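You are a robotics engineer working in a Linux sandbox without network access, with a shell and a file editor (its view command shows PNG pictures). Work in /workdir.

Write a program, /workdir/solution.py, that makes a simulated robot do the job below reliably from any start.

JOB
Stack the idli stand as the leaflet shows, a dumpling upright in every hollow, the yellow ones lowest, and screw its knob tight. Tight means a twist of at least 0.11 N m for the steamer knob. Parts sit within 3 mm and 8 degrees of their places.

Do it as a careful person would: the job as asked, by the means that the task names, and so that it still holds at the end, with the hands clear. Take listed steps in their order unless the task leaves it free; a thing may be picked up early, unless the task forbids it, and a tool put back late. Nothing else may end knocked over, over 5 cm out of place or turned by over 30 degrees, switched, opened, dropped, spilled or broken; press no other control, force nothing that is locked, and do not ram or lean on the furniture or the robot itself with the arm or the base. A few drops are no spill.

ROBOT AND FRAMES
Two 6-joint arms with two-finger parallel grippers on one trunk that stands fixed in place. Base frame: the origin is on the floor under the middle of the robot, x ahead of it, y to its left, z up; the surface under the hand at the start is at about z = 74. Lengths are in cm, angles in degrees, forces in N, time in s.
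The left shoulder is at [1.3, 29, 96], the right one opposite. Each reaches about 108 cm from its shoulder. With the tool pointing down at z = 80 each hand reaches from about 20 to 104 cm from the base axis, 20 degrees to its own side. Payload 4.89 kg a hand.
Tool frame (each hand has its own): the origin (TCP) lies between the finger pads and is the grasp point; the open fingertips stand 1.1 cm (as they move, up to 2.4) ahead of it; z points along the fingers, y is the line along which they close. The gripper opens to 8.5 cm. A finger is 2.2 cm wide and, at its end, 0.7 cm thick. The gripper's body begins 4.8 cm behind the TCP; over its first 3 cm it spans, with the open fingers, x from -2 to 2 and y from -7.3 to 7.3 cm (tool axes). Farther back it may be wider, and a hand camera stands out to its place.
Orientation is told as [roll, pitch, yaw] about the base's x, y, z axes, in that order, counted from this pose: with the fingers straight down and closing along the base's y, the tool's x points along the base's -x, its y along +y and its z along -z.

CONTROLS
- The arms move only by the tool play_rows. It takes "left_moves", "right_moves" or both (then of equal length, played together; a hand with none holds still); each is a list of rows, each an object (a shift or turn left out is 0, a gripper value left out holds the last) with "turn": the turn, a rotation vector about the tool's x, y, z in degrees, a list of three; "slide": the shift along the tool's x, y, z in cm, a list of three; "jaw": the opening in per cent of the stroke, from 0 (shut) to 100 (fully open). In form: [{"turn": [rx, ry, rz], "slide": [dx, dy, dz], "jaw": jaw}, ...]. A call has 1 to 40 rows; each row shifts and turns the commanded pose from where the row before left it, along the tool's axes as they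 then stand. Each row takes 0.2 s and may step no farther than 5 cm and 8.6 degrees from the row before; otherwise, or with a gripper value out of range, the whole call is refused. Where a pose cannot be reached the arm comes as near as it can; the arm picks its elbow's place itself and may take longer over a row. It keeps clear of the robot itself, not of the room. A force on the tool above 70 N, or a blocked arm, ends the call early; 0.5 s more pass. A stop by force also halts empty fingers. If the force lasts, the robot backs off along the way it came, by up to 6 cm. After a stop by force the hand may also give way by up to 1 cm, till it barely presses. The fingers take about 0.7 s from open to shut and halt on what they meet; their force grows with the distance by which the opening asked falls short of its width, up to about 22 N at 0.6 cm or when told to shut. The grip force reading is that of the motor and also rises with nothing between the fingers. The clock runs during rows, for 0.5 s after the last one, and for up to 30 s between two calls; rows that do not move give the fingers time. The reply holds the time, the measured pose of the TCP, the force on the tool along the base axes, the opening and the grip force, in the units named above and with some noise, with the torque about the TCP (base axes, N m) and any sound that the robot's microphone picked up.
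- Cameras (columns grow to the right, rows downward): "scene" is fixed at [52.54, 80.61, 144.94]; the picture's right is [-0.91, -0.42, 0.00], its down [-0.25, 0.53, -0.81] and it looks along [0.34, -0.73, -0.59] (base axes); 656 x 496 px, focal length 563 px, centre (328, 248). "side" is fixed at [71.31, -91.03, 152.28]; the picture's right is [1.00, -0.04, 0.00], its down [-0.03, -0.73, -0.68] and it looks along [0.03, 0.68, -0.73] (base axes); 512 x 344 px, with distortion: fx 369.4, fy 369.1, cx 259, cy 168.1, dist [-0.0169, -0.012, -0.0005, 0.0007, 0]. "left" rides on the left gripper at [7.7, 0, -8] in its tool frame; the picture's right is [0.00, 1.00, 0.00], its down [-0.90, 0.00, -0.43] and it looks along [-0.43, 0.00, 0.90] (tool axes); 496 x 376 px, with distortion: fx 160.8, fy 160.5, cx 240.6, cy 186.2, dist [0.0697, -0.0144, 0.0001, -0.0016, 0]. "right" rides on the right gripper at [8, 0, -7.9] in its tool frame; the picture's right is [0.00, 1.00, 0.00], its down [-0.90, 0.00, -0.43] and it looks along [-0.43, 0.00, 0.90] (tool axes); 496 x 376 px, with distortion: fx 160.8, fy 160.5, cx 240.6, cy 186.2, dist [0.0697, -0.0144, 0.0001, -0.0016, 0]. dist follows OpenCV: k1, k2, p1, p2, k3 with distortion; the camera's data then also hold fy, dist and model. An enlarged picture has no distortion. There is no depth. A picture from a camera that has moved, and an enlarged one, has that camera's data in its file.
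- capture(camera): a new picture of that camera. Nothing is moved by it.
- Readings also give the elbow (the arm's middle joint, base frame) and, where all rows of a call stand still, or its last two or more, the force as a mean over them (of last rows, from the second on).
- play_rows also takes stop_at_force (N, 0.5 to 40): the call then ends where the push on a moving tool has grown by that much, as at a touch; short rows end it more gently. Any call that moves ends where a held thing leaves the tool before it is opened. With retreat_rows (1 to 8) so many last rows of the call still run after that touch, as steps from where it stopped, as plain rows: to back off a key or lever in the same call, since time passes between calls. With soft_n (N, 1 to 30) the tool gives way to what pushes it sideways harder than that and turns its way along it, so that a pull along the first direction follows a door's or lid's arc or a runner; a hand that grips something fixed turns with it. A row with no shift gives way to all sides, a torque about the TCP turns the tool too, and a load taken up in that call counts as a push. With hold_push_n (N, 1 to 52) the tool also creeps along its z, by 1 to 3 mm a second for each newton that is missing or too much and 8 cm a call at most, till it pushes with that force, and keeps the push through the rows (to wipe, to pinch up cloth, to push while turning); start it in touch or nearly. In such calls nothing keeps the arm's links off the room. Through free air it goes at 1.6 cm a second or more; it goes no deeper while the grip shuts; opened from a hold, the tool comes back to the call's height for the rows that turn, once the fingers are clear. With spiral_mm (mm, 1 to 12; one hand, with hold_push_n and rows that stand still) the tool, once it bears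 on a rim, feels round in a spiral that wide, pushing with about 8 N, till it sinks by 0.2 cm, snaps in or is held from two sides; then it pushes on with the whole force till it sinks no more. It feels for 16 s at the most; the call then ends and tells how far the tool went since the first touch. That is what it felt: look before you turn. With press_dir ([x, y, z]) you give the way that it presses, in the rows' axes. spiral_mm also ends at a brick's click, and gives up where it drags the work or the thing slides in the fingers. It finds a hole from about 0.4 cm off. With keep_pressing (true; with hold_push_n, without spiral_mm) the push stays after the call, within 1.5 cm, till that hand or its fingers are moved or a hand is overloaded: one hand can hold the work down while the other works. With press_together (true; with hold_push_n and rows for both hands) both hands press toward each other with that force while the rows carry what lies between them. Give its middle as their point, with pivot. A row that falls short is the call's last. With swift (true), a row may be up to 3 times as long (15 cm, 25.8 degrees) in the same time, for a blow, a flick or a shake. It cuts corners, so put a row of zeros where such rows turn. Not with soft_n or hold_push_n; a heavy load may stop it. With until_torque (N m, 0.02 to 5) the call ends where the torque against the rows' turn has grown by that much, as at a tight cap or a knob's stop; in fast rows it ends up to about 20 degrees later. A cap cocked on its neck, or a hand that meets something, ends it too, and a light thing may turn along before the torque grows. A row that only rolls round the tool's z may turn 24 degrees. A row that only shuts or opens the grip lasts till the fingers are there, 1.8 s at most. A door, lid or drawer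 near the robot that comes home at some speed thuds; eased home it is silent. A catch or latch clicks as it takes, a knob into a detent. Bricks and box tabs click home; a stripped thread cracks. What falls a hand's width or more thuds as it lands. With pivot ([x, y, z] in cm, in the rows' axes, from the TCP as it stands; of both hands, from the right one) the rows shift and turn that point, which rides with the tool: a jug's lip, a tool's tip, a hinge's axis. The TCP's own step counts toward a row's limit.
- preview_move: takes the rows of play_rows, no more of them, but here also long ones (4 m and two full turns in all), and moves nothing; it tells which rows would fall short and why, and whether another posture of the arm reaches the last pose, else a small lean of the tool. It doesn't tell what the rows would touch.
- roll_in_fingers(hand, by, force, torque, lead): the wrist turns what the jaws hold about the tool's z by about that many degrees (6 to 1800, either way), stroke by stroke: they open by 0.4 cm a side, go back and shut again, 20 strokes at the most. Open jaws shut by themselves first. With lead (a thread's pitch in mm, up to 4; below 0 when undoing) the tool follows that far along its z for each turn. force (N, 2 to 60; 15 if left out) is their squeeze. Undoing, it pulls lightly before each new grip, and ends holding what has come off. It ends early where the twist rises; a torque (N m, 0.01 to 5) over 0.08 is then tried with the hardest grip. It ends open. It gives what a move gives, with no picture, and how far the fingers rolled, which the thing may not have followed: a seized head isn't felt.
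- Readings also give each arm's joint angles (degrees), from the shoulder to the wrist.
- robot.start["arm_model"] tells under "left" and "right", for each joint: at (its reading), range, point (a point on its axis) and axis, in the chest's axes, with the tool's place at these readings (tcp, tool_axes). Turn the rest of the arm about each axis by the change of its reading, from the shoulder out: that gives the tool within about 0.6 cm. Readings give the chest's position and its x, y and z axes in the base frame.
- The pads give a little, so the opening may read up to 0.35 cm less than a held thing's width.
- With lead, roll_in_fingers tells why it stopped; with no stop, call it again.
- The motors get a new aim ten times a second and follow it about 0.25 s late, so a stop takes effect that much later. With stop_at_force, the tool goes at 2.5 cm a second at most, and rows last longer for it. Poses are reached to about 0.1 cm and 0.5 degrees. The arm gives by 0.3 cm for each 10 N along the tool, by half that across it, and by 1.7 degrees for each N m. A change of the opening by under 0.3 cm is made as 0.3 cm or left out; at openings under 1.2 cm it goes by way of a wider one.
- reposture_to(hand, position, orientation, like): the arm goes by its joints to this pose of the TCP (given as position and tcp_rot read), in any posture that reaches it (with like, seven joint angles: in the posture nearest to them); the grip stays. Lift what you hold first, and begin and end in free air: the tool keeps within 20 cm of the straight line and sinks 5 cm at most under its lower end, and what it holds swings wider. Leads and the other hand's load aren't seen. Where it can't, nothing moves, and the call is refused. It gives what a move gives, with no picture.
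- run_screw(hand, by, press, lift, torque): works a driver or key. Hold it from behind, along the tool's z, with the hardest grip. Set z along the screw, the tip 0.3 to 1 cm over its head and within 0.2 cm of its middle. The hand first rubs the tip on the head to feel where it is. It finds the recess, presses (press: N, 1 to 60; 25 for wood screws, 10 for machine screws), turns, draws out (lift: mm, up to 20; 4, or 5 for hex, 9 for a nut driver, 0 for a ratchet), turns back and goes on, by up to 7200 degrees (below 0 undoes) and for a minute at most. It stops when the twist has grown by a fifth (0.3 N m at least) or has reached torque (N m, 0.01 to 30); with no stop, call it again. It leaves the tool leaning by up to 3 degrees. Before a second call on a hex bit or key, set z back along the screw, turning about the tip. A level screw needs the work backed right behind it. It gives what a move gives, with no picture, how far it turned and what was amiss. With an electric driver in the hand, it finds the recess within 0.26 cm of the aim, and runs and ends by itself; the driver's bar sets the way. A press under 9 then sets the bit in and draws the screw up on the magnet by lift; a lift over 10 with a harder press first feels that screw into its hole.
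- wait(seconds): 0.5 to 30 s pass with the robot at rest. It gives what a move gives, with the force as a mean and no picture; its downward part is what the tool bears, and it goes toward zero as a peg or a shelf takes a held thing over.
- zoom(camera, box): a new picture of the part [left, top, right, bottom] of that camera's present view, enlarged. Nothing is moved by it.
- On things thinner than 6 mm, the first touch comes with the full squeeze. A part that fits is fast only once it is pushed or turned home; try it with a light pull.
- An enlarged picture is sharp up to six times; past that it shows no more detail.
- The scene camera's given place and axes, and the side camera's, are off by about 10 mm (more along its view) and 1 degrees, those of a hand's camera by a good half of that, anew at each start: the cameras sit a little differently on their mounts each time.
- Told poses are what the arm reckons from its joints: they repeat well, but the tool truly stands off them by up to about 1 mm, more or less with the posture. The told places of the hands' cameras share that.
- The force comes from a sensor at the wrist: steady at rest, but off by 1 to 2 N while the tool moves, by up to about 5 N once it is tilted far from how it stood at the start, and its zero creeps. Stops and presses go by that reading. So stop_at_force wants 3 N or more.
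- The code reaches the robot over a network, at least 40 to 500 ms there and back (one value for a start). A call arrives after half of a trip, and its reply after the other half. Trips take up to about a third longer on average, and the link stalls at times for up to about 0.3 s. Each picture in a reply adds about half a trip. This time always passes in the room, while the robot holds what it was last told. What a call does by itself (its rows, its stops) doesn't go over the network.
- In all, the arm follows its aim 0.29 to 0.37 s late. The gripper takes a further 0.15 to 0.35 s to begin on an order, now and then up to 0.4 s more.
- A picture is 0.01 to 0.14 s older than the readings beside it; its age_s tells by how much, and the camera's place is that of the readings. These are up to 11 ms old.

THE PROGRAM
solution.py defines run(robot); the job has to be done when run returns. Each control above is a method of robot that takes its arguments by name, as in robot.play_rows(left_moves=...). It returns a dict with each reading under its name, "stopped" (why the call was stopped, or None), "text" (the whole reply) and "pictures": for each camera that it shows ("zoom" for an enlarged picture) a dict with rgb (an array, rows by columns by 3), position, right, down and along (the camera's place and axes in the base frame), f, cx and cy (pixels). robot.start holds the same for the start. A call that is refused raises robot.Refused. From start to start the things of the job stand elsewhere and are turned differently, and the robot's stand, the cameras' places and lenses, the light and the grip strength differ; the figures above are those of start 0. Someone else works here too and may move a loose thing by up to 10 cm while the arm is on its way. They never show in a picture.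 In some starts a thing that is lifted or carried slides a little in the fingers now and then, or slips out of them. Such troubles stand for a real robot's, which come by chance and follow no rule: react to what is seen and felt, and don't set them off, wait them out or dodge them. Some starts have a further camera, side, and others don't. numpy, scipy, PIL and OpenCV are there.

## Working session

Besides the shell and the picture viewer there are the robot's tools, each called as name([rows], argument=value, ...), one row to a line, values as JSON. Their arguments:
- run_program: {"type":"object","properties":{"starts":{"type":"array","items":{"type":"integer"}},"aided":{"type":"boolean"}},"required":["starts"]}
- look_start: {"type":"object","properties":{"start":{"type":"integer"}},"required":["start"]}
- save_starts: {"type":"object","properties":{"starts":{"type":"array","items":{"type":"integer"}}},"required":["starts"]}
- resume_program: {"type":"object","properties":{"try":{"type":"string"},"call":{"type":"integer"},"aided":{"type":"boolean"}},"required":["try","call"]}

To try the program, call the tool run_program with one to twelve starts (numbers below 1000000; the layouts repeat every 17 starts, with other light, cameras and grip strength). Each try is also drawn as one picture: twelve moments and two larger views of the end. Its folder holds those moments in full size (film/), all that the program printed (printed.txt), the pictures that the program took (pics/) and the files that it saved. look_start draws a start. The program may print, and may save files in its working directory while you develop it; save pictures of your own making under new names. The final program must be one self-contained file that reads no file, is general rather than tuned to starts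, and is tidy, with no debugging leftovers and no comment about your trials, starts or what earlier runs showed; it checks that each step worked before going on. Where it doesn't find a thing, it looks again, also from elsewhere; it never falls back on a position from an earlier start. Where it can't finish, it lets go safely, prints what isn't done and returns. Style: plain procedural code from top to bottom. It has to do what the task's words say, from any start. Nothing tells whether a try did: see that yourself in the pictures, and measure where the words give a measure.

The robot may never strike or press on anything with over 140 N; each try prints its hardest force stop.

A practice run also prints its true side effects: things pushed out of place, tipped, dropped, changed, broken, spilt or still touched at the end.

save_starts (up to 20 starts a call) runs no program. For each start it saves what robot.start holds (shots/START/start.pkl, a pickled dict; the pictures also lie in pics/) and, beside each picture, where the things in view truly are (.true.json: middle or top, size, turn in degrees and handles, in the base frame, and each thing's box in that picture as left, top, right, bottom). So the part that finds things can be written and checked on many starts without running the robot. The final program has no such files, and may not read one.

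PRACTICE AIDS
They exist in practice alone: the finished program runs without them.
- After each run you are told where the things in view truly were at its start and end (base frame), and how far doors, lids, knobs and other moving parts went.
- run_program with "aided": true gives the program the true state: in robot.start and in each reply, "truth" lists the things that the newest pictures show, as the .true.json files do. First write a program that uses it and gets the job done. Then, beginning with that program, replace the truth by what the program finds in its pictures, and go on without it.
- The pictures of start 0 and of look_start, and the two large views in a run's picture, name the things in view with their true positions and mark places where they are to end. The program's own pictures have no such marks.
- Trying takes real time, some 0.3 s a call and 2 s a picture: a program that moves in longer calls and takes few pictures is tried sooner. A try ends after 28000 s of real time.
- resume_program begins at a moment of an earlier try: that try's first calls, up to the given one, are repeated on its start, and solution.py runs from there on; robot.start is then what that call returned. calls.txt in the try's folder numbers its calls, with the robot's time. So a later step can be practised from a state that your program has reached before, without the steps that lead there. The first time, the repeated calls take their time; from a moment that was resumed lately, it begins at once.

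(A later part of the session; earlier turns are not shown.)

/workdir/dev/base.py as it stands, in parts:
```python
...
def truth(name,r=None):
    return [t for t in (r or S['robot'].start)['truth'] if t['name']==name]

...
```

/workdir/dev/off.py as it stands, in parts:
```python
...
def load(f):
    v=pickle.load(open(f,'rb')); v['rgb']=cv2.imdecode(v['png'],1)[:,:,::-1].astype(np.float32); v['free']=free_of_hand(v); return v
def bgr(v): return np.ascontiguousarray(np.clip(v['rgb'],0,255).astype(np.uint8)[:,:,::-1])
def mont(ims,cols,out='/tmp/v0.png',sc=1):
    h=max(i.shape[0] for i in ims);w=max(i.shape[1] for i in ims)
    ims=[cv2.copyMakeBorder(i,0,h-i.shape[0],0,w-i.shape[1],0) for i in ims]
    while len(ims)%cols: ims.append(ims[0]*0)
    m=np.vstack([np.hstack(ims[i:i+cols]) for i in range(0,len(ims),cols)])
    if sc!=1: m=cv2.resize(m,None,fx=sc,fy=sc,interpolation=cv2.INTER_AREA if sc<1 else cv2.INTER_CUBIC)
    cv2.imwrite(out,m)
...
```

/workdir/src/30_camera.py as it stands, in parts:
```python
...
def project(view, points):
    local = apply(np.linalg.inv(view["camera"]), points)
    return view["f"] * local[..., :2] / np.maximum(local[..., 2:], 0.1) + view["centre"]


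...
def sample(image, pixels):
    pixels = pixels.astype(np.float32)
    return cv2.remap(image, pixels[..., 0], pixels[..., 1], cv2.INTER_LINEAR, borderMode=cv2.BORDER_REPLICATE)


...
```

```bash
cd /workdir; cat src/20_motion.py src/30_camera.py dev/dbg.py dev/off.py dev/build.sh dev/s2.py
```

```text
# ---------------------------------------------------------------- motion

def reading(hand, name):
    return np.array(S["reply"][hand + "_" + name], float)


def pose_of(hand):
    return tool_pose(reading(hand, "position"), *reading(hand, "tcp_rot"))


def opening_of(hand):
    return float(reading(hand, "opening"))


def note(hand, reply):
    """Keeps a reply, and the commanded pose in step with where the hand is. True if the call was stopped."""
    S["reply"] = reply
    off = np.linalg.inv(S["aim"][hand]) @ pose_of(hand)
    if reply["stopped"] or np.linalg.norm(off[:3, 3]) > 0.6 or np.linalg.norm(turn_of(off)) > 1.5:
        S["aim"][hand] = pose_of(hand)
    return bool(reply["stopped"])


def follow(hand, poses, step=4.5, opening=None, **options):
    """Moves the tool through poses, in rows of at most the given step. True if it was stopped on the way."""
    rows, last = [], S["aim"][hand]
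    for pose in poses:
        change = np.linalg.inv(last) @ pose
        turn = turn_of(change)
        count = int(max(np.linalg.norm(change[:3, 3]) / step, np.linalg.norm(turn) / 8.3)) + 1
        for i in range(count):
            slide = frame(turn=-turn * i / count)[:3, :3] @ change[:3, 3] / count
            rows.append({"slide": slide.tolist(), "turn": (turn / count).tolist()})
        last = pose
    if opening is not None:
        rows[0]["jaw"] = 100 * opening / STROKE
    if not options:
        rows.append({})
    for first in range(0, len(rows), 40):
        for row in rows[first:first + 40]:
            S["aim"][hand] = S["aim"][hand] @ frame(row.get("slide", (0, 0, 0)), row.get("turn", (0, 0, 0)))
        if note(hand, S["robot"].play_rows(**{hand + "_moves": rows[first:first + 40]}, **options)):
            return True
    return False


def move(hand, poses, step=4.5, opening=None):
    """A move through free air."""
    if follow(hand, poses, step, opening):
        raise Failed("the %s hand was %s" % (hand, S["reply"]["stopped"]))


def set_jaw(hand, opening):
    note(hand, S["robot"].play_rows(**{hand + "_moves": [{"jaw": 100 * opening / STROKE}, {}]}))


def raised(pose):
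    """A pose brought up to where the hand passes over everything."""
    return shifted(pose, UP * max(0.0, S["table"] + TRAVEL_HEIGHT - pose[2, 3]))


def drawn_in(hand, pose):
    """A pose drawn toward the shoulder till it is in reach and clear of the leaflet."""
    for _ in range(80):
        stretch, _, _, links = posture(hand, pose)
        gap = min(leaflet_gap(links).min() - 7.5, leaflet_gap(apply(pose, hand_points(STROKE))).min() - 0.5)
        if stretch < FULL_REACH and gap > 0:
            break
        pose = shifted(pose, 0.5 * heading(bearing(S["shoulder"][hand] - pose[:3, 3])))
    return pose


def glide(hand, start, goal, step=4.0):
    """Poses from one pose to another that turn the wrist the way it can go and stay in reach."""
    first, last = angles_of(hand, start), angles_of(hand, goal)
    count = int(max(np.linalg.norm(goal[:3, 3] - start[:3, 3]) / step, np.linalg.norm(last - first) / (1.9 * step))) + 1
    return [drawn_in(hand, tool_pose(start[:3, 3] + (goal[:3, 3] - start[:3, 3]) * i / count,
                                     *(first + (last - first) * i / count))) for i in range(1, count)] + [goal]


def route(hand, goal, step=4.0):
    """Poses that lead up, across and down to a goal."""
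    start = S["aim"][hand]
    high_start, high_goal = drawn_in(hand, raised(start)), drawn_in(hand, raised(goal))
    return (glide(hand, start, high_start, step) + glide(hand, high_start, high_goal, step)
            + glide(hand, high_goal, goal, step))


def park(hand):
    """Takes a hand out of the other's way."""
    place = at_height(S["shoulder"][hand] + [42, 12 if hand == "left" else -12, 0], TRAVEL_HEIGHT + 5)
    if span(place, S["aim"][hand][:3, 3]) > 1:
        move(hand, route(hand, tool_pose(place, 0, 0, np.clip(angles_of(hand, S["aim"][hand])[2], -120, 120))))


def travel(hand, goal, step=4.0, opening=None):
    park("left" if hand == "right" else "right")
    move(hand, route(hand, goal, step), step + 0.5, opening)


# ---------------------------------------------------------------- cameras

def told_camera(picture):
    pose = np.eye(4)
    pose[:3, :3] = np.column_stack([picture["right"], picture["down"], picture["along"]])
    pose[:3, 3] = picture["position"]
    return pose


def mount_of(hand):
    """The pose of a hand's camera in the tool frame."""
    return S["mount"][hand] @ S["mount_error"][hand]


def project(view, points):
    local = apply(np.linalg.inv(view["camera"]), points)
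    return view["f"] * local[..., :2] / np.maximum(local[..., 2:], 0.1) + view["centre"]


def rays(view, pixels):
    flat = (np.asarray(pixels, float) - view["centre"]) / view["f"]
    return unit(np.concatenate([flat, np.ones_like(flat[..., :1])], -1) @ view["camera"][:3, :3].T)


def onto_plane(view, pixels, point, normal=UP):
    """Where the lines of sight through pixels meet a plane."""
    eye, ways = view["camera"][:3, 3], rays(view, pixels)
    return eye + ways * (((point - eye) @ normal) / (ways @ normal))[..., None]


def sample(image, pixels):
    pixels = pixels.astype(np.float32)
    return cv2.remap(image, pixels[..., 0], pixels[..., 1], cv2.INTER_LINEAR, borderMode=cv2.BORDER_REPLICATE)


def look(hand, point, radius):
    """An enlarged picture of what lies within a radius of a point."""
    lens = S["robot"].start["pictures"][hand]
    height, width = lens["rgb"].shape[:2]
    local = apply(np.linalg.inv(pose_of(hand) @ mount_of(hand)), point)
    ball = local + radius * unit(np.array([d for d in itertools.product((-1.0, 0.0, 1.0), repeat=3) if any(d)]))
    flat = ball[:, :2] / np.maximum(ball[:, 2:], 0.1)
    pixels = flat * lens["f"] + [lens["cx"], lens["cy"]]
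    size = np.array([width, height])
    half = size / 2 * np.clip((np.ptp(pixels, axis=0) / size).max(), 1 / 6, 0.9)
    middle = np.clip((pixels.min(0) + pixels.max(0)) / 2, half, size - half)
    box = [int(round(v)) for v in np.concatenate([middle - half, middle + half])]
    picture = S["robot"].zoom(camera=hand, box=box)["pictures"]["zoom"]
    told = told_camera(picture)
    view = {"hand": hand, "rgb": picture["rgb"].astype(np.float32), "told": told,
            "camera": told @ S["mount_error"][hand], "tool": told @ np.linalg.inv(S["mount"][hand]),
            "f": np.array([picture["f"], picture.get("fy", picture["f"])]),
            "centre": np.array([picture["cx"], picture["cy"]]), "opening": opening_of(hand)}
    view["free"] = free_of_hand(view)
    return view


def free_of_hand(view):
    """A mask of the pixels that the hand's own fingers leave free."""
    free = np.ones(view["rgb"].shape[:2], np.uint8)
    for box in hand_boxes(view["opening"])[:7]:
        corners = apply(view["tool"], list(itertools.product(*box)))
        cv2.fillConvexPoly(free, cv2.convexHull(np.clip(project(view, corners), -9000, 9000).astype(np.int32)), 0)
    return free


def in_sight(hand, pose, point, radius):
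    """Whether the camera of a hand at a pose shows all round a point, clear of the fingers."""
    x, y, z = apply(np.linalg.inv(pose @ mount_of(hand)), point)
    return z > 0 and abs(x) + 1.6 * radius < 1.25 * z and -1.0 * z < y - 1.4 * radius and y + radius < 0.33 * z


def go_and_see(hand, point, eye, radius, pitches=(LEAN, 20, 0, -20), yaws=None):
    """Puts a hand's camera at or near the eye's place, so that it sees a point, and takes the picture."""
    _, pitch_now, yaw_now = angles_of(hand, S["aim"][hand])
    choices = []
    for pitch in pitches:
        for yaw in yaw_now + np.arange(-180, 180, 15) if yaws is None else yaws:
            wanted = raised(tool_pose(eye, 0, pitch, yaw, mount_of(hand)[:3, 3]))
            pose = drawn_in(hand, wanted)
            if reachable(hand, pose) and in_sight(hand, pose, point, radius):
                cost = abs(angles_of(hand, pose)[2] - yaw_now) + abs(pitch - pitch_now)
                choices.append((cost + 20 * span(pose[:3, 3], wanted[:3, 3]), pose))
    for _, pose in sorted(choices, key=lambda choice: choice[0]):
        if clearance(hand, pose, STROKE) > 1.5:
            travel(hand, pose, opening=STROKE)
            return look(hand, point, radius)
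    return None


def set_up(robot):
    start = robot.start
    S.clear()
    S.update(robot=robot, reply=start, table=74.0, things=[], stacked=[], shoulder={}, aim={}, mount={}, mount_error={})
    for hand in HANDS:
        S["shoulder"][hand] = np.add(start["chest position"], start["arm_model"][hand]["point"][0])
        S["aim"][hand] = pose_of(hand)
        S["mount"][hand] = np.linalg.inv(pose_of(hand)) @ told_camera(start["pictures"][hand])
        S["mount_error"][hand] = np.eye(4)


import pickle, time
np.set_printoptions(precision=2,suppress=True,linewidth=200)
def save(view,name,**kw):
    if view is None: print('no view',name); return
    v={k:x for k,x in view.items() if k not in('rgb','free')}; v.update(kw)
    v['png']=cv2.imencode('.png',view['rgb'].astype(np.uint8)[:,:,::-1])[1]
    pickle.dump(v,open(name+'.pkl','wb'))
import glob,pickle,sys,json,os
_src=''.join(open(f).read() for f in sorted(glob.glob('/workdir/src/*.py')))
exec(compile(_src,'src','exec'))
np.set_printoptions(precision=2,suppress=True,linewidth=200)
S.update(table=74.0,things=[],stacked=[])
def load(f):
    v=pickle.load(open(f,'rb')); v['rgb']=cv2.imdecode(v['png'],1)[:,:,::-1].astype(np.float32); v['free']=free_of_hand(v); return v
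def bgr(v): return np.ascontiguousarray(np.clip(v['rgb'],0,255).astype(np.uint8)[:,:,::-1])
def mont(ims,cols,out='/tmp/v0.png',sc=1):
    h=max(i.shape[0] for i in ims);w=max(i.shape[1] for i in ims)
    ims=[cv2.copyMakeBorder(i,0,h-i.shape[0],0,w-i.shape[1],0) for i in ims]
    while len(ims)%cols: ims.append(ims[0]*0)
    m=np.vstack([np.hstack(ims[i:i+cols]) for i in range(0,len(ims),cols)])
    if sc!=1: m=cv2.resize(m,None,fx=sc,fy=sc,interpolation=cv2.INTER_AREA if sc<1 else cv2.INTER_CUBIC)
    cv2.imwrite(out,m)
def lastrun(): return sorted(glob.glob('/workdir/runs/*'),key=os.path.getmtime)[-1]
#!/bin/bash
cd /workdir; cat src/*.py > solution.py
if [ -n "$1" ]; then cat dev/dbg.py >> solution.py; for f in "$@"; do cat dev/$f.py >> solution.py; done; fi
python3 -c "import ast;ast.parse(open('solution.py').read())"
def run(robot):
    set_up(robot)
    T=robot.start['truth']; pickle.dump(T,open('truth.pkl','wb'))
    k=0; kk=0
    P=min((t['centre'] for t in T if 'plate' in t['name']),key=lambda c:c[0]+c[1]); P=at_height(P,1.5)
    F=[t['centre'] for t in T if 'foot' in t['name']][0]
    for hand,spots in (('left',[(70,38),(96,38),(96,12),(70,12)]),('right',[(70,-12),(70,-36),(70,-58),(96,-58),(98,-36),(96,-12)])):
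        for p in spots:
            v=go_and_see(hand,at_height(p,2),at_height(p,38),17,pitches=(20,0,10))
            save(v,'s%d'%k); k+=1
        way=bearing(P-S['shoulder'][hand])+(9 if hand=='left' else -9)
        for j,(rel,pitch) in enumerate(((140,45),(70,10),(0,-15),(0,25),(-70,10),(-140,45))):
            axis=(tool_pose(P,0,pitch+8,way+rel)@mount_of(hand))[:3,2]
            v=go_and_see(hand,P,P-36*axis,9,pitches=(pitch,),yaws=[way+rel]); save(v,'c%s%d'%(hand[0],j))
    D=[t for t in T if 'dump' in t['name'] and t['tilt']>0]
    D+=[t for t in T if 'round' in t['name'] and t['tilt']==0][:2]+[t for t in T if 'pointed' in t['name'] and t['tilt']==0][:2]
    for i,t in enumerate(D):
        c=np.array(t['centre']); way=bearing(S['shoulder']['right']-c)
        for j,(a,d) in enumerate(((50,30),(-50,30),(0,0))):
            v=go_and_see('right',c,at_height(c+d*heading(way+a),31),3); save(v,'d%d_%d'%(i,j),truth=t)
    v=go_and_see('right',at_height(F,1),at_height(F,33),8); save(v,'f0')
    save(look('right',at_height(F,15.9),1),'f1')
    way=bearing(S['shoulder']['right']-np.array(F))
    for j,a in enumerate((45,-45)):
        v=go_and_see('right',at_height(F,15),at_height(F+16*heading(way+a),31),1.5); save(v,'f%d'%(j+2))
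```

```bash
cd /workdir; cat > /tmp/a.py <<'E'
exec(open('/workdir/dev/off.py').read())
vs=[load('runs/009_start17/s%d.pkl'%i) for i in range(10)]
for v in vs: print(v['camera'][:3,3],v['camera'][:3,2],v['f'],v['rgb'].shape)
mont([bgr(v) for v in vs],4,sc=0.9)
E
python3 /tmp/a.py; cat dev/ba.py | head -80
```

```text
[ 70.    38.03 112.  ] [ 0.26 -0.   -0.96] [334.6 334.6] (375, 496, 3)
[ 96.15  37.87 111.89] [-0.14 -0.23 -0.96] [332. 332.] (375, 496, 3)
[ 96.06  11.81 111.89] [-0.26 -0.07 -0.96] [331.4 331.4] (375, 496, 3)
[ 70.16  11.86 111.94] [-0.26 -0.07 -0.96] [333.1 333.1] (375, 496, 3)
[ 70.01 -12.05 111.98] [ 0.26  0.   -0.96] [334.6 334.6] (375, 496, 3)
[ 69.99 -36.08 112.03] [ 0.26  0.   -0.96] [334.6 334.6] (375, 496, 3)
[ 70.   -58.09 112.  ] [ 0.26  0.   -0.96] [334.6 334.6] (375, 496, 3)
[ 95.91 -58.02 112.  ] [-0.14  0.23 -0.96] [332.8 332.8] (375, 496, 3)
[ 97.8  -36.08 111.98] [-0.19  0.19 -0.96] [332.8 332.8] (375, 496, 3)
[ 95.77 -12.13 112.06] [-0.26  0.07 -0.96] [334.6 334.6] (375, 496, 3)
import sys; sys.path.insert(0,'/workdir/dev')
from base import *
from scipy.optimize import least_squares
def blobs(pic,mmpx):
    g=pic['rgb'][:,:,1].astype(np.float32)
    k=int(1.3/mmpx)|1
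    bg=cv2.morphologyEx(cv2.GaussianBlur(g,(0,0),0.8),cv2.MORPH_CLOSE,cv2.getStructuringElement(cv2.MORPH_ELLIPSE,(k,k)))
    d=(bg-g)/(bg+5)
    n,lab,st,c=cv2.connectedComponentsWithStats(((d>0.3)&(bg>80)).astype(np.uint8))
    out=[]
    for i in range(1,n):
        if 0.03<st[i,4]*mmpx**2<0.8 and st[i,4]>0.55*st[i,2]*st[i,3]: out.append(c[i])
    return np.array(out)
def model(q):
    a,b,c,e=q; P=[[0,0]]
    for k in range(4):
        M=np.array([[np.cos(k*np.pi/2),-np.sin(k*np.pi/2)],[np.sin(k*np.pi/2),np.cos(k*np.pi/2)]])
        P+=[M@p for p in ([a,0],[b,0],[c,e],[c,-e])]
    return np.c_[np.array(P,float),np.zeros(17)]
def corr(pic,x):
    A=np.c_[pic['right'],pic['down'],pic['along']]; B=A@Rot.from_rotvec(x[3:6]).as_matrix()
    return dict(pic,position=pic['position']+A@x[:3],right=B[:,0],down=B[:,1],along=B[:,2])
pics=[pickle.load(open(f'/workdir/runs/007_start6/c{k}.pkl','rb'))[0] for k in range(7)]
q=[2.3,6.4,7.45,0.8]
obs=[]
for p in pics:
    d=np.linalg.norm(p['position']-[72,7,75.5]); B=blobs(p,d/p['f']); U=proj(p,model(q)+[72,7,75.5])
    best=max((( (np.linalg.norm((U+b-U[0])[:,None]-B,axis=2).min(1)<6).sum(),tuple(b-U[0])) for b in B))
    D=np.linalg.norm((U+best[1])[:,None]-B,axis=2); ok=D.min(1)<7
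    obs.append((ok,B[D.argmin(1)][ok])); print(len(B),ok.sum(),np.array(best[1])*d/p['f'],p['f'])
def res(x):
    M=model(x[10:14])@Rot.from_euler('z',x[9]).as_matrix().T+x[6:9]
    return np.concatenate([((proj(corr(p,x),M[ok])-o)*np.linalg.norm(p['position']-x[6:9])/p['f']).ravel() for p,(ok,o) in zip(pics,obs)])
s=least_squares(res,np.r_[np.zeros(6),72,7,75.5,0,q],loss='soft_l1',f_scale=0.03)
np.set_printoptions(precision=3)
print(s.x[:3],np.degrees(s.x[3:6]),s.x[6:9],np.degrees(s.x[9]),s.x[10:]); r=res(s.x); i=0
for ok,o in obs:
    e=r[i:i+o.size].reshape(-1,2); i+=o.size; print(e.mean(0),e.std(0))
x=s.x; p=corr(pics[1],x)
g=np.arange(-10,10,0.02); X,Y=np.meshgrid(g,g); U=proj(p,np.c_[X.ravel(),Y.ravel(),0*X.ravel()]@Rot.from_euler('z',x[9]).as_matrix().T+x[6:9]).reshape(len(g),len(g),2).astype(np.float32)
im=cv2.remap(p['rgb'][:,:,::-1].copy(),U[...,0],U[...,1],cv2.INTER_CUBIC)
cv2.circle(im,(500+int(50*3.6),500+int(50*3.6)),int(50*3.1),(0,0,255),1)
cv2.imwrite('/tmp/v0.png',im[300:,300:])
```

View /tmp/v0.png

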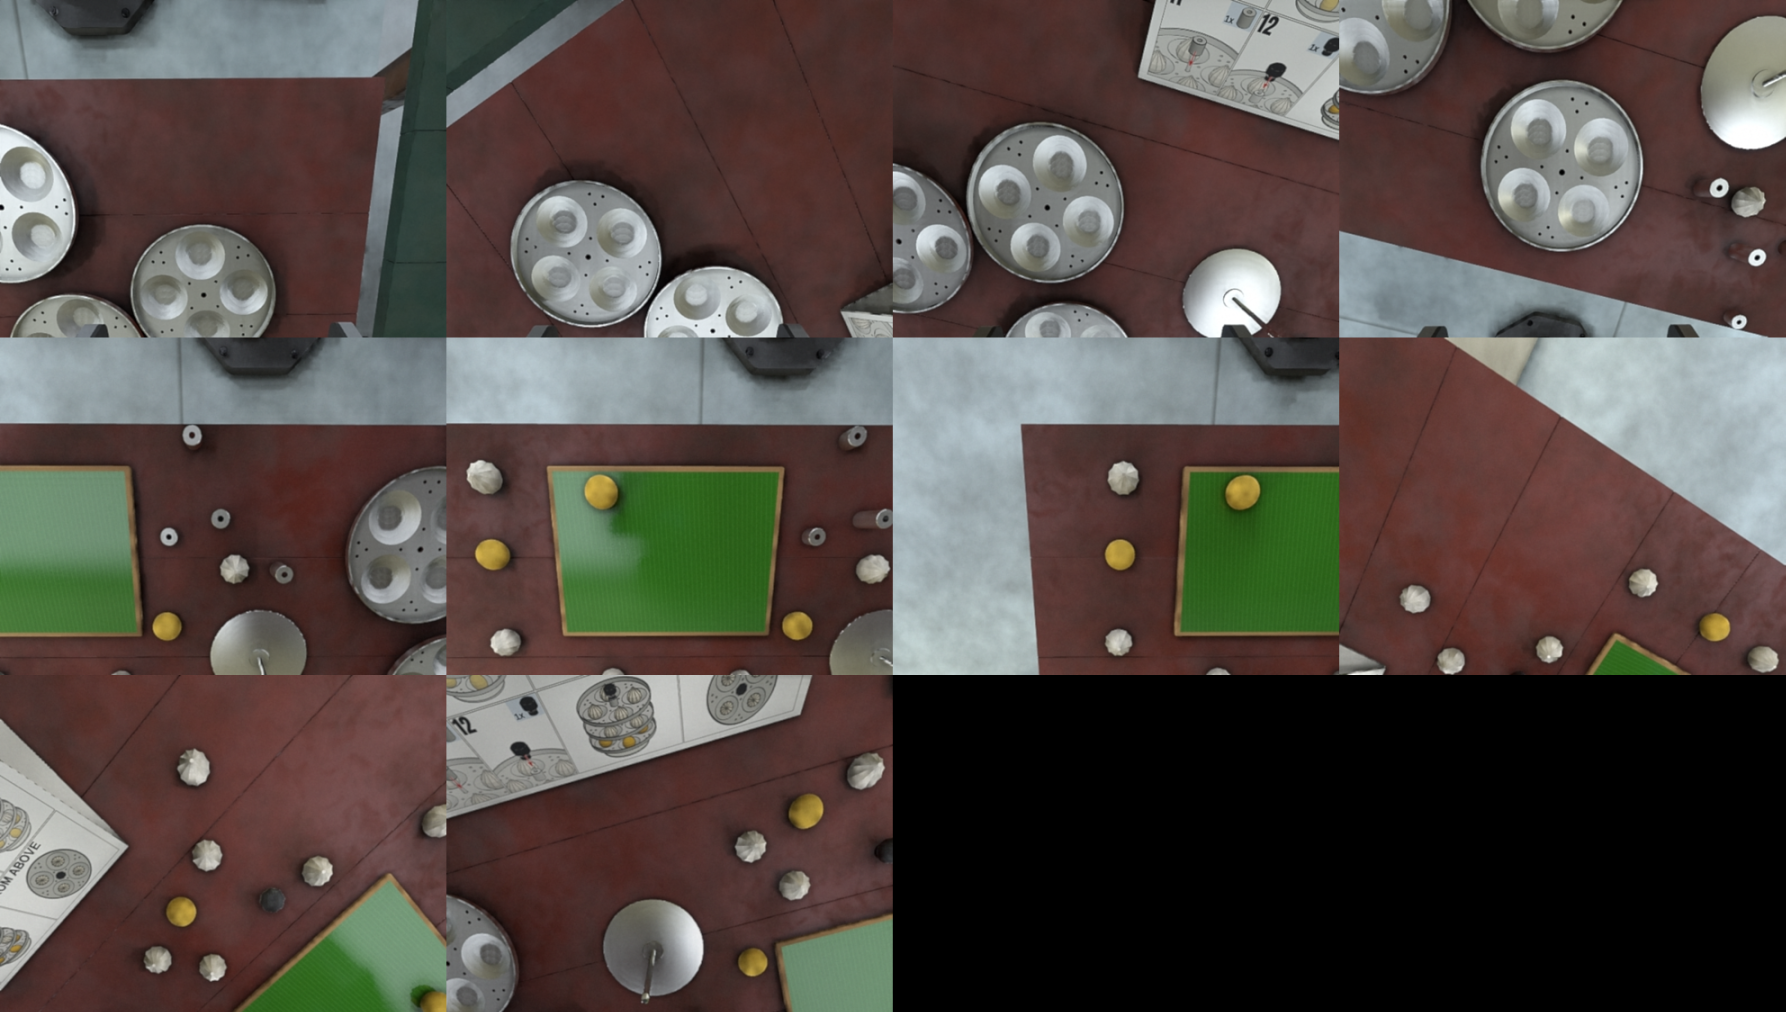

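```bash
cd /workdir; cat > /tmp/a.py <<'E'
exec(open('/workdir/dev/off.py').read())
ims=[]
for st in (17,18,19,20,21,22,23,24,27,28,29,30):
    vs=[load('runs/009_start%d/s%d.pkl'%(st,i)) for i in range(10)]
    X,Y=np.meshgrid(np.arange(120,50,-0.25),np.arange(62,-78,-0.25),indexing='ij')
    P=np.stack([X,Y,0*X+75.5],-1)
    best=np.full(X.shape,1e9); im=np.zeros(X.shape+(3,))
    for v in vs:
        U=project(v,P); ok=(U>2).all(-1)&(U[...,0]<493)&(U[...,1]<372)&(sample(v['free'],U)>0)
        d=np.hypot(X-v['camera'][0,3],Y-v['camera'][1,3]); m=ok&(d<best); best[m]=d[m]; im[m]=sample(v['rgb'],U)[m]
    ims.append(np.ascontiguousarray(im[:,:,::-1].astype(np.uint8)))
mont(ims,3)
E
python3 /tmp/a.py
```

```text
(no output)
```

View /tmp/v0.png

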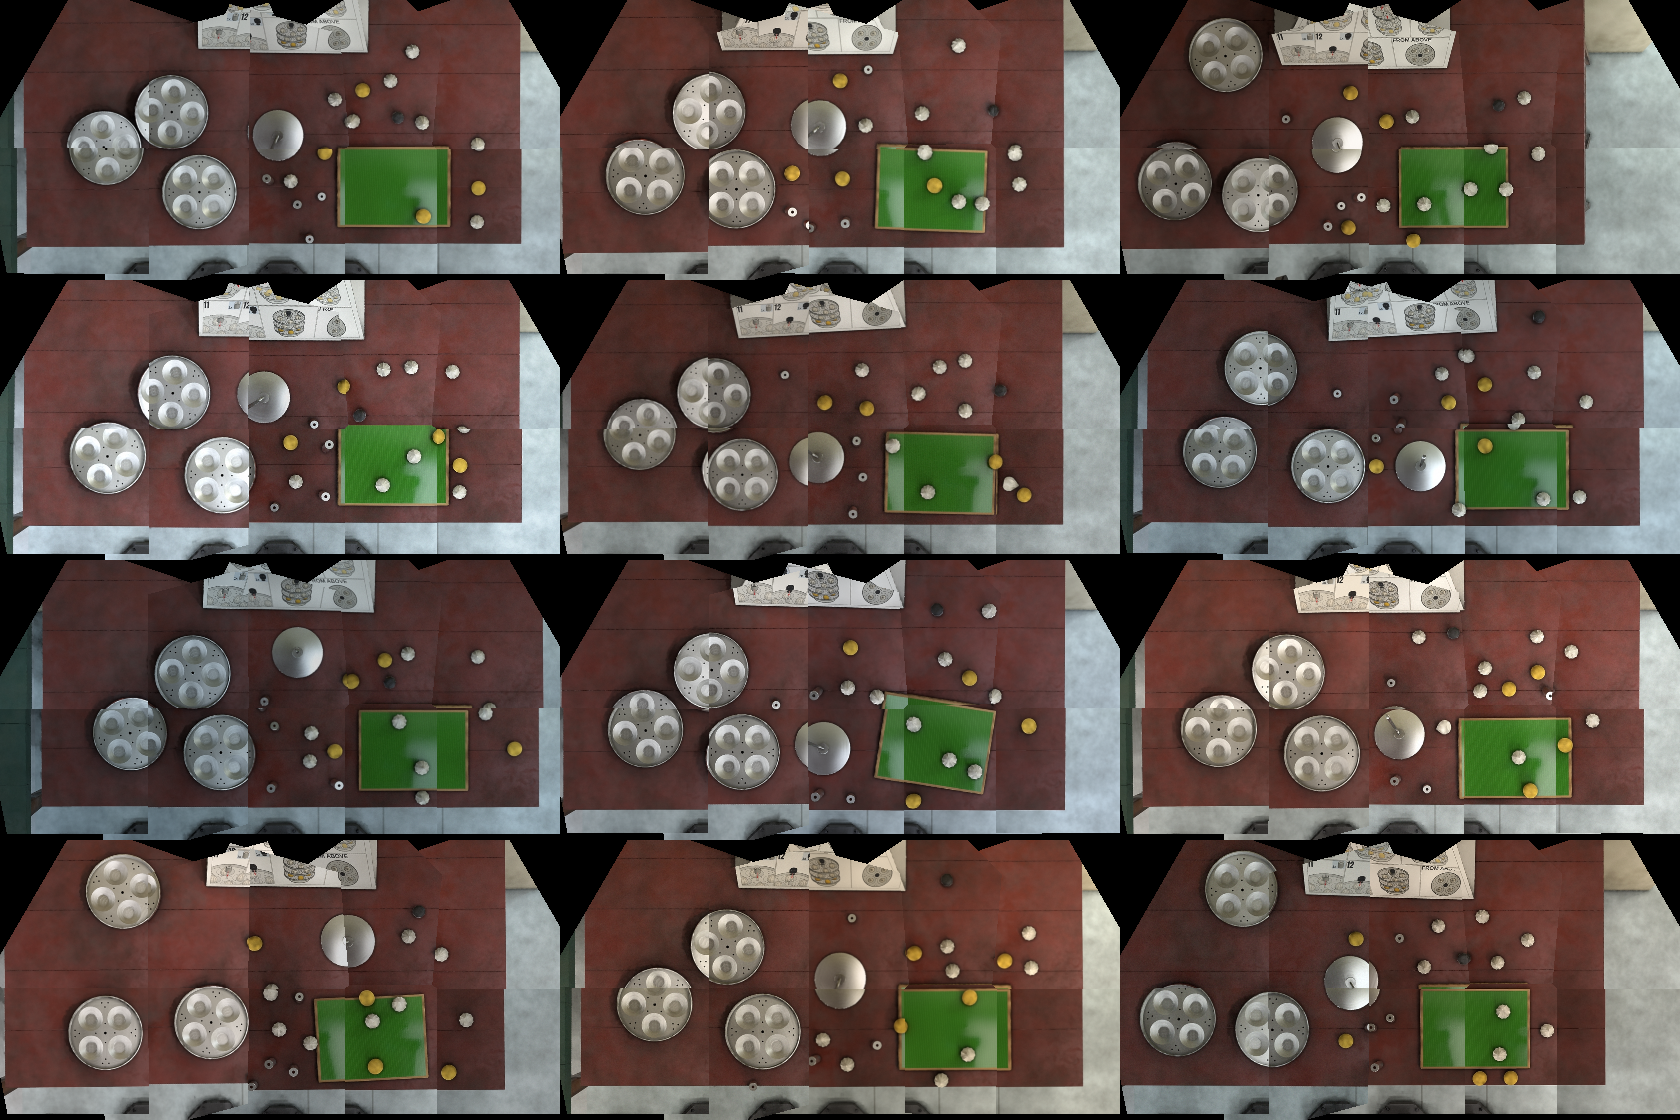

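```bash
cd /workdir; python3 - <<'E'
import pickle
T=pickle.load(open('runs/009_start17/truth.pkl','rb'))
for t in T: print({k:v for k,v in t.items() if k not in('boxes','box')})
E
cat > /tmp/a.py <<'E'
exec(open('/workdir/dev/off.py').read())
import matplotlib; matplotlib.use('Agg'); import matplotlib.pyplot as plt
E
python3 /tmp/a.py
cat > /tmp/a.py <<'E'
exec(open('/workdir/dev/off.py').read())
ims=[]
for st in (17,18,19,20,21,22,23,24,27,28,29,30):
  for rng in (range(4),range(4,10)):
    H=np.zeros((200,200))
    for i in rng:
        v=load('runs/009_start%d/s%d.pkl'%(st,i)); c=cv2.GaussianBlur(v['rgb'],(0,0),1)+1
        a=np.log(c[...,0]/c[...,1]); b=np.log(c[...,1]/c[...,2])
        H+=np.histogram2d(b.ravel(),a.ravel(),200,[[-0.5,2],[-1.25,1.25]])[0]
    im=cv2.applyColorMap(np.clip(np.log1p(H)*28,0,255).astype(np.uint8)[::-1],cv2.COLORMAP_JET)
    cv2.line(im,(100,0),(100,199),(255,255,255)); cv2.line(im,(0,160),(199,160),(255,255,255))
    ims.append(im)
mont(ims,6,sc=1.4)
E
python3 /tmp/a.py
```

```text
{'name': 'steamer foot', 'centre': [86.6, -7.2, 81.9], 'size': [13.2, 13.2, 15.9], 'yaw': 18.0, 'tilt': 0, 'foot_top_z': [74.0, 89.9]}
{'name': 'short spacer', 'centre': [70.5, -18.5, 75.0], 'size': [2.0, 2.0, 2.0], 'yaw': -94.0, 'tilt': 0, 'foot_top_z': [74.0, 76.0]}
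{'name': 'steamer plate', 'centre': [72.0, 12.0, 75.2], 'size': [18.3, 18.3, 2.4], 'yaw': -90.0, 'tilt': 0, 'foot_top_z': [74.0, 76.4]}
{'name': 'round dumpling', 'centre': [98.2, -28.6, 75.5], 'size': [3.6, 3.6, 3.0], 'yaw': 39.0, 'tilt': 0, 'foot_top_z': [74.0, 77.0]}
{'name': 'round dumpling', 'centre': [72.6, -57.6, 75.5], 'size': [3.6, 3.6, 3.0], 'yaw': 130.0, 'tilt': 0, 'foot_top_z': [74.0, 77.0]}
{'name': 'round dumpling', 'centre': [81.9, -19.3, 75.5], 'size': [3.6, 3.6, 3.0], 'yaw': 109.0, 'tilt': 0, 'foot_top_z': [74.0, 77.0]}
{'name': 'round dumpling', 'centre': [65.6, -43.8, 76.5], 'size': [3.6, 3.6, 3.0], 'yaw': -2.0, 'tilt': 0, 'foot_top_z': [75.0, 78.0]}
{'name': 'long spacer', 'centre': [68.5, -12.4, 76.2], 'size': [2.0, 2.0, 4.4], 'yaw': -59.0, 'tilt': 0, 'foot_top_z': [74.0, 78.4]}
{'name': 'steamer plate', 'centre': [83.3, 35.9, 75.2], 'size': [18.3, 18.3, 2.4], 'yaw': -42.0, 'tilt': 0, 'foot_top_z': [74.0, 76.4]}
{'name': 'pointed dumpling', 'centre': [63.9, -57.3, 75.8], 'size': [3.6, 3.6, 3.6], 'yaw': -39.0, 'tilt': 0, 'foot_top_z': [74.0, 77.6]}
{'name': 'pointed dumpling', 'centre': [74.4, -10.6, 75.8], 'size': [3.6, 3.6, 3.6], 'yaw': 70.0, 'tilt': 0, 'foot_top_z': [74.0, 77.6]}
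{'name': 'pointed dumpling', 'centre': [89.9, -43.9, 75.8], 'size': [3.6, 3.6, 3.6], 'yaw': 61.0, 'tilt': 0, 'foot_top_z': [74.0, 77.6]}
{'name': 'pointed dumpling', 'centre': [96.1, -21.8, 75.8], 'size': [3.6, 3.6, 3.6], 'yaw': -81.0, 'tilt': 0, 'foot_top_z': [74.0, 77.6]}
{'name': 'long spacer', 'centre': [74.6, -5.1, 76.2], 'size': [2.0, 2.0, 4.4], 'yaw': -52.0, 'tilt': 0, 'foot_top_z': [74.0, 78.4]}
{'name': 'steamer plate', 'centre': [92.0, 19.0, 75.2], 'size': [18.3, 18.3, 2.4], 'yaw': -50.0, 'tilt': 0, 'foot_top_z': [74.0, 76.4]}
{'name': 'pointed dumpling', 'centre': [100.6, -35.7, 75.8], 'size': [3.6, 3.6, 3.6], 'yaw': 7.0, 'tilt': 0, 'foot_top_z': [74.0, 77.6]}Traceback (most recent call last):
  File "/tmp/a.py", line 2, in <module>
    import matplotlib; matplotlib.use('Agg'); import matplotlib.pyplot as plt
    ^^^^^^^^^^^^^^^^^
ModuleNotFoundError: No module named 'matplotlib'
```

View /tmp/v0.png

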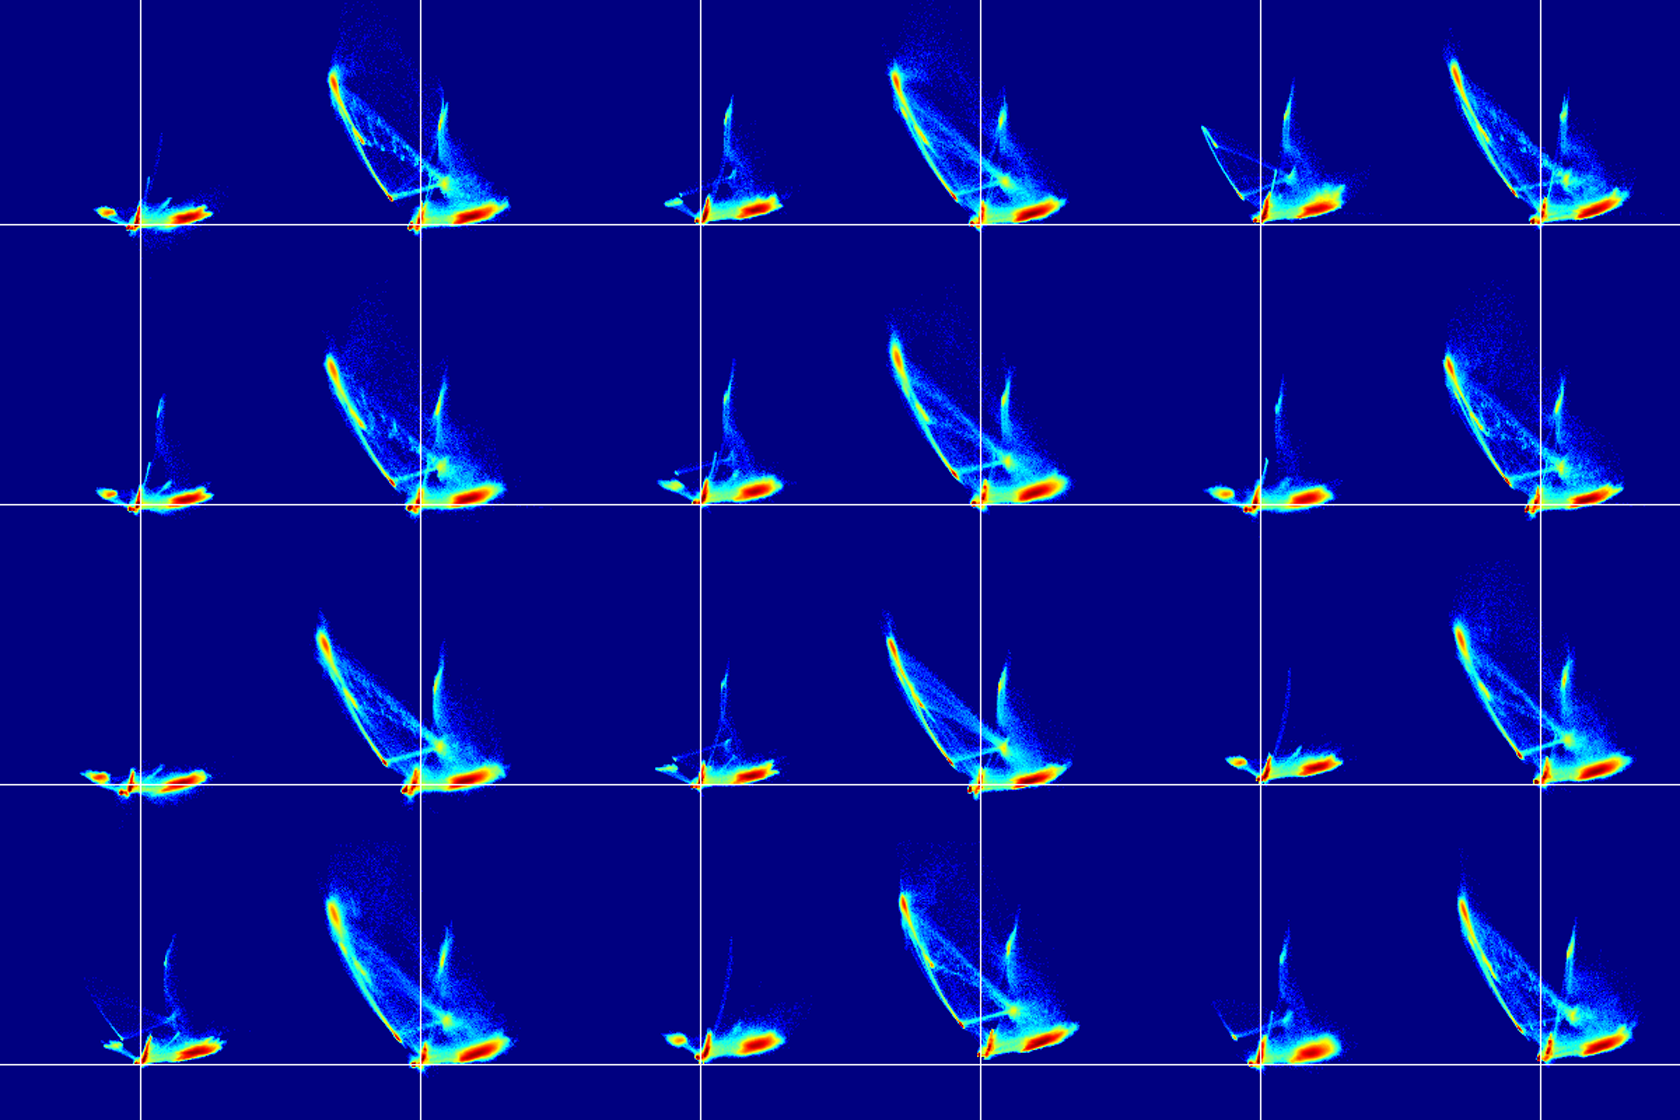

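```bash
cd /workdir; cat > /tmp/a.py <<'E'
exec(open('/workdir/dev/off.py').read())
ims=[]
for st,i in ((19,0),(21,0),(22,0),(23,0),(24,0),(27,0),(28,0),(17,0),(17,2),(18,1),(18,3),(20,2)):
    for j in range(3):
        f='runs/009_start%d/d%d_%d.pkl'%(st,i,j)
        if not os.path.exists(f): ims.append(np.zeros((200,200,3),np.uint8)); continue
        v=load(f); t=v['truth']; u=project(v,np.array(t['centre'])); d=np.linalg.norm(v['camera'][:3,3]-t['centre'])
        s=v['f'][0]/d*6.4/200
        im=cv2.warpAffine(bgr(v),np.array([[s,0,u[0]-100*s],[0,s,u[1]-100*s]]),(200,200),flags=cv2.WARP_INVERSE_MAP|cv2.INTER_CUBIC)
        cv2.putText(im,'%d %d %.0f'%(st,t['tilt'],d),(2,12),0,0.45,(0,255,255)); ims.append(im)
mont(ims,9)
E
python3 /tmp/a.py
```

```text
(no output)
```

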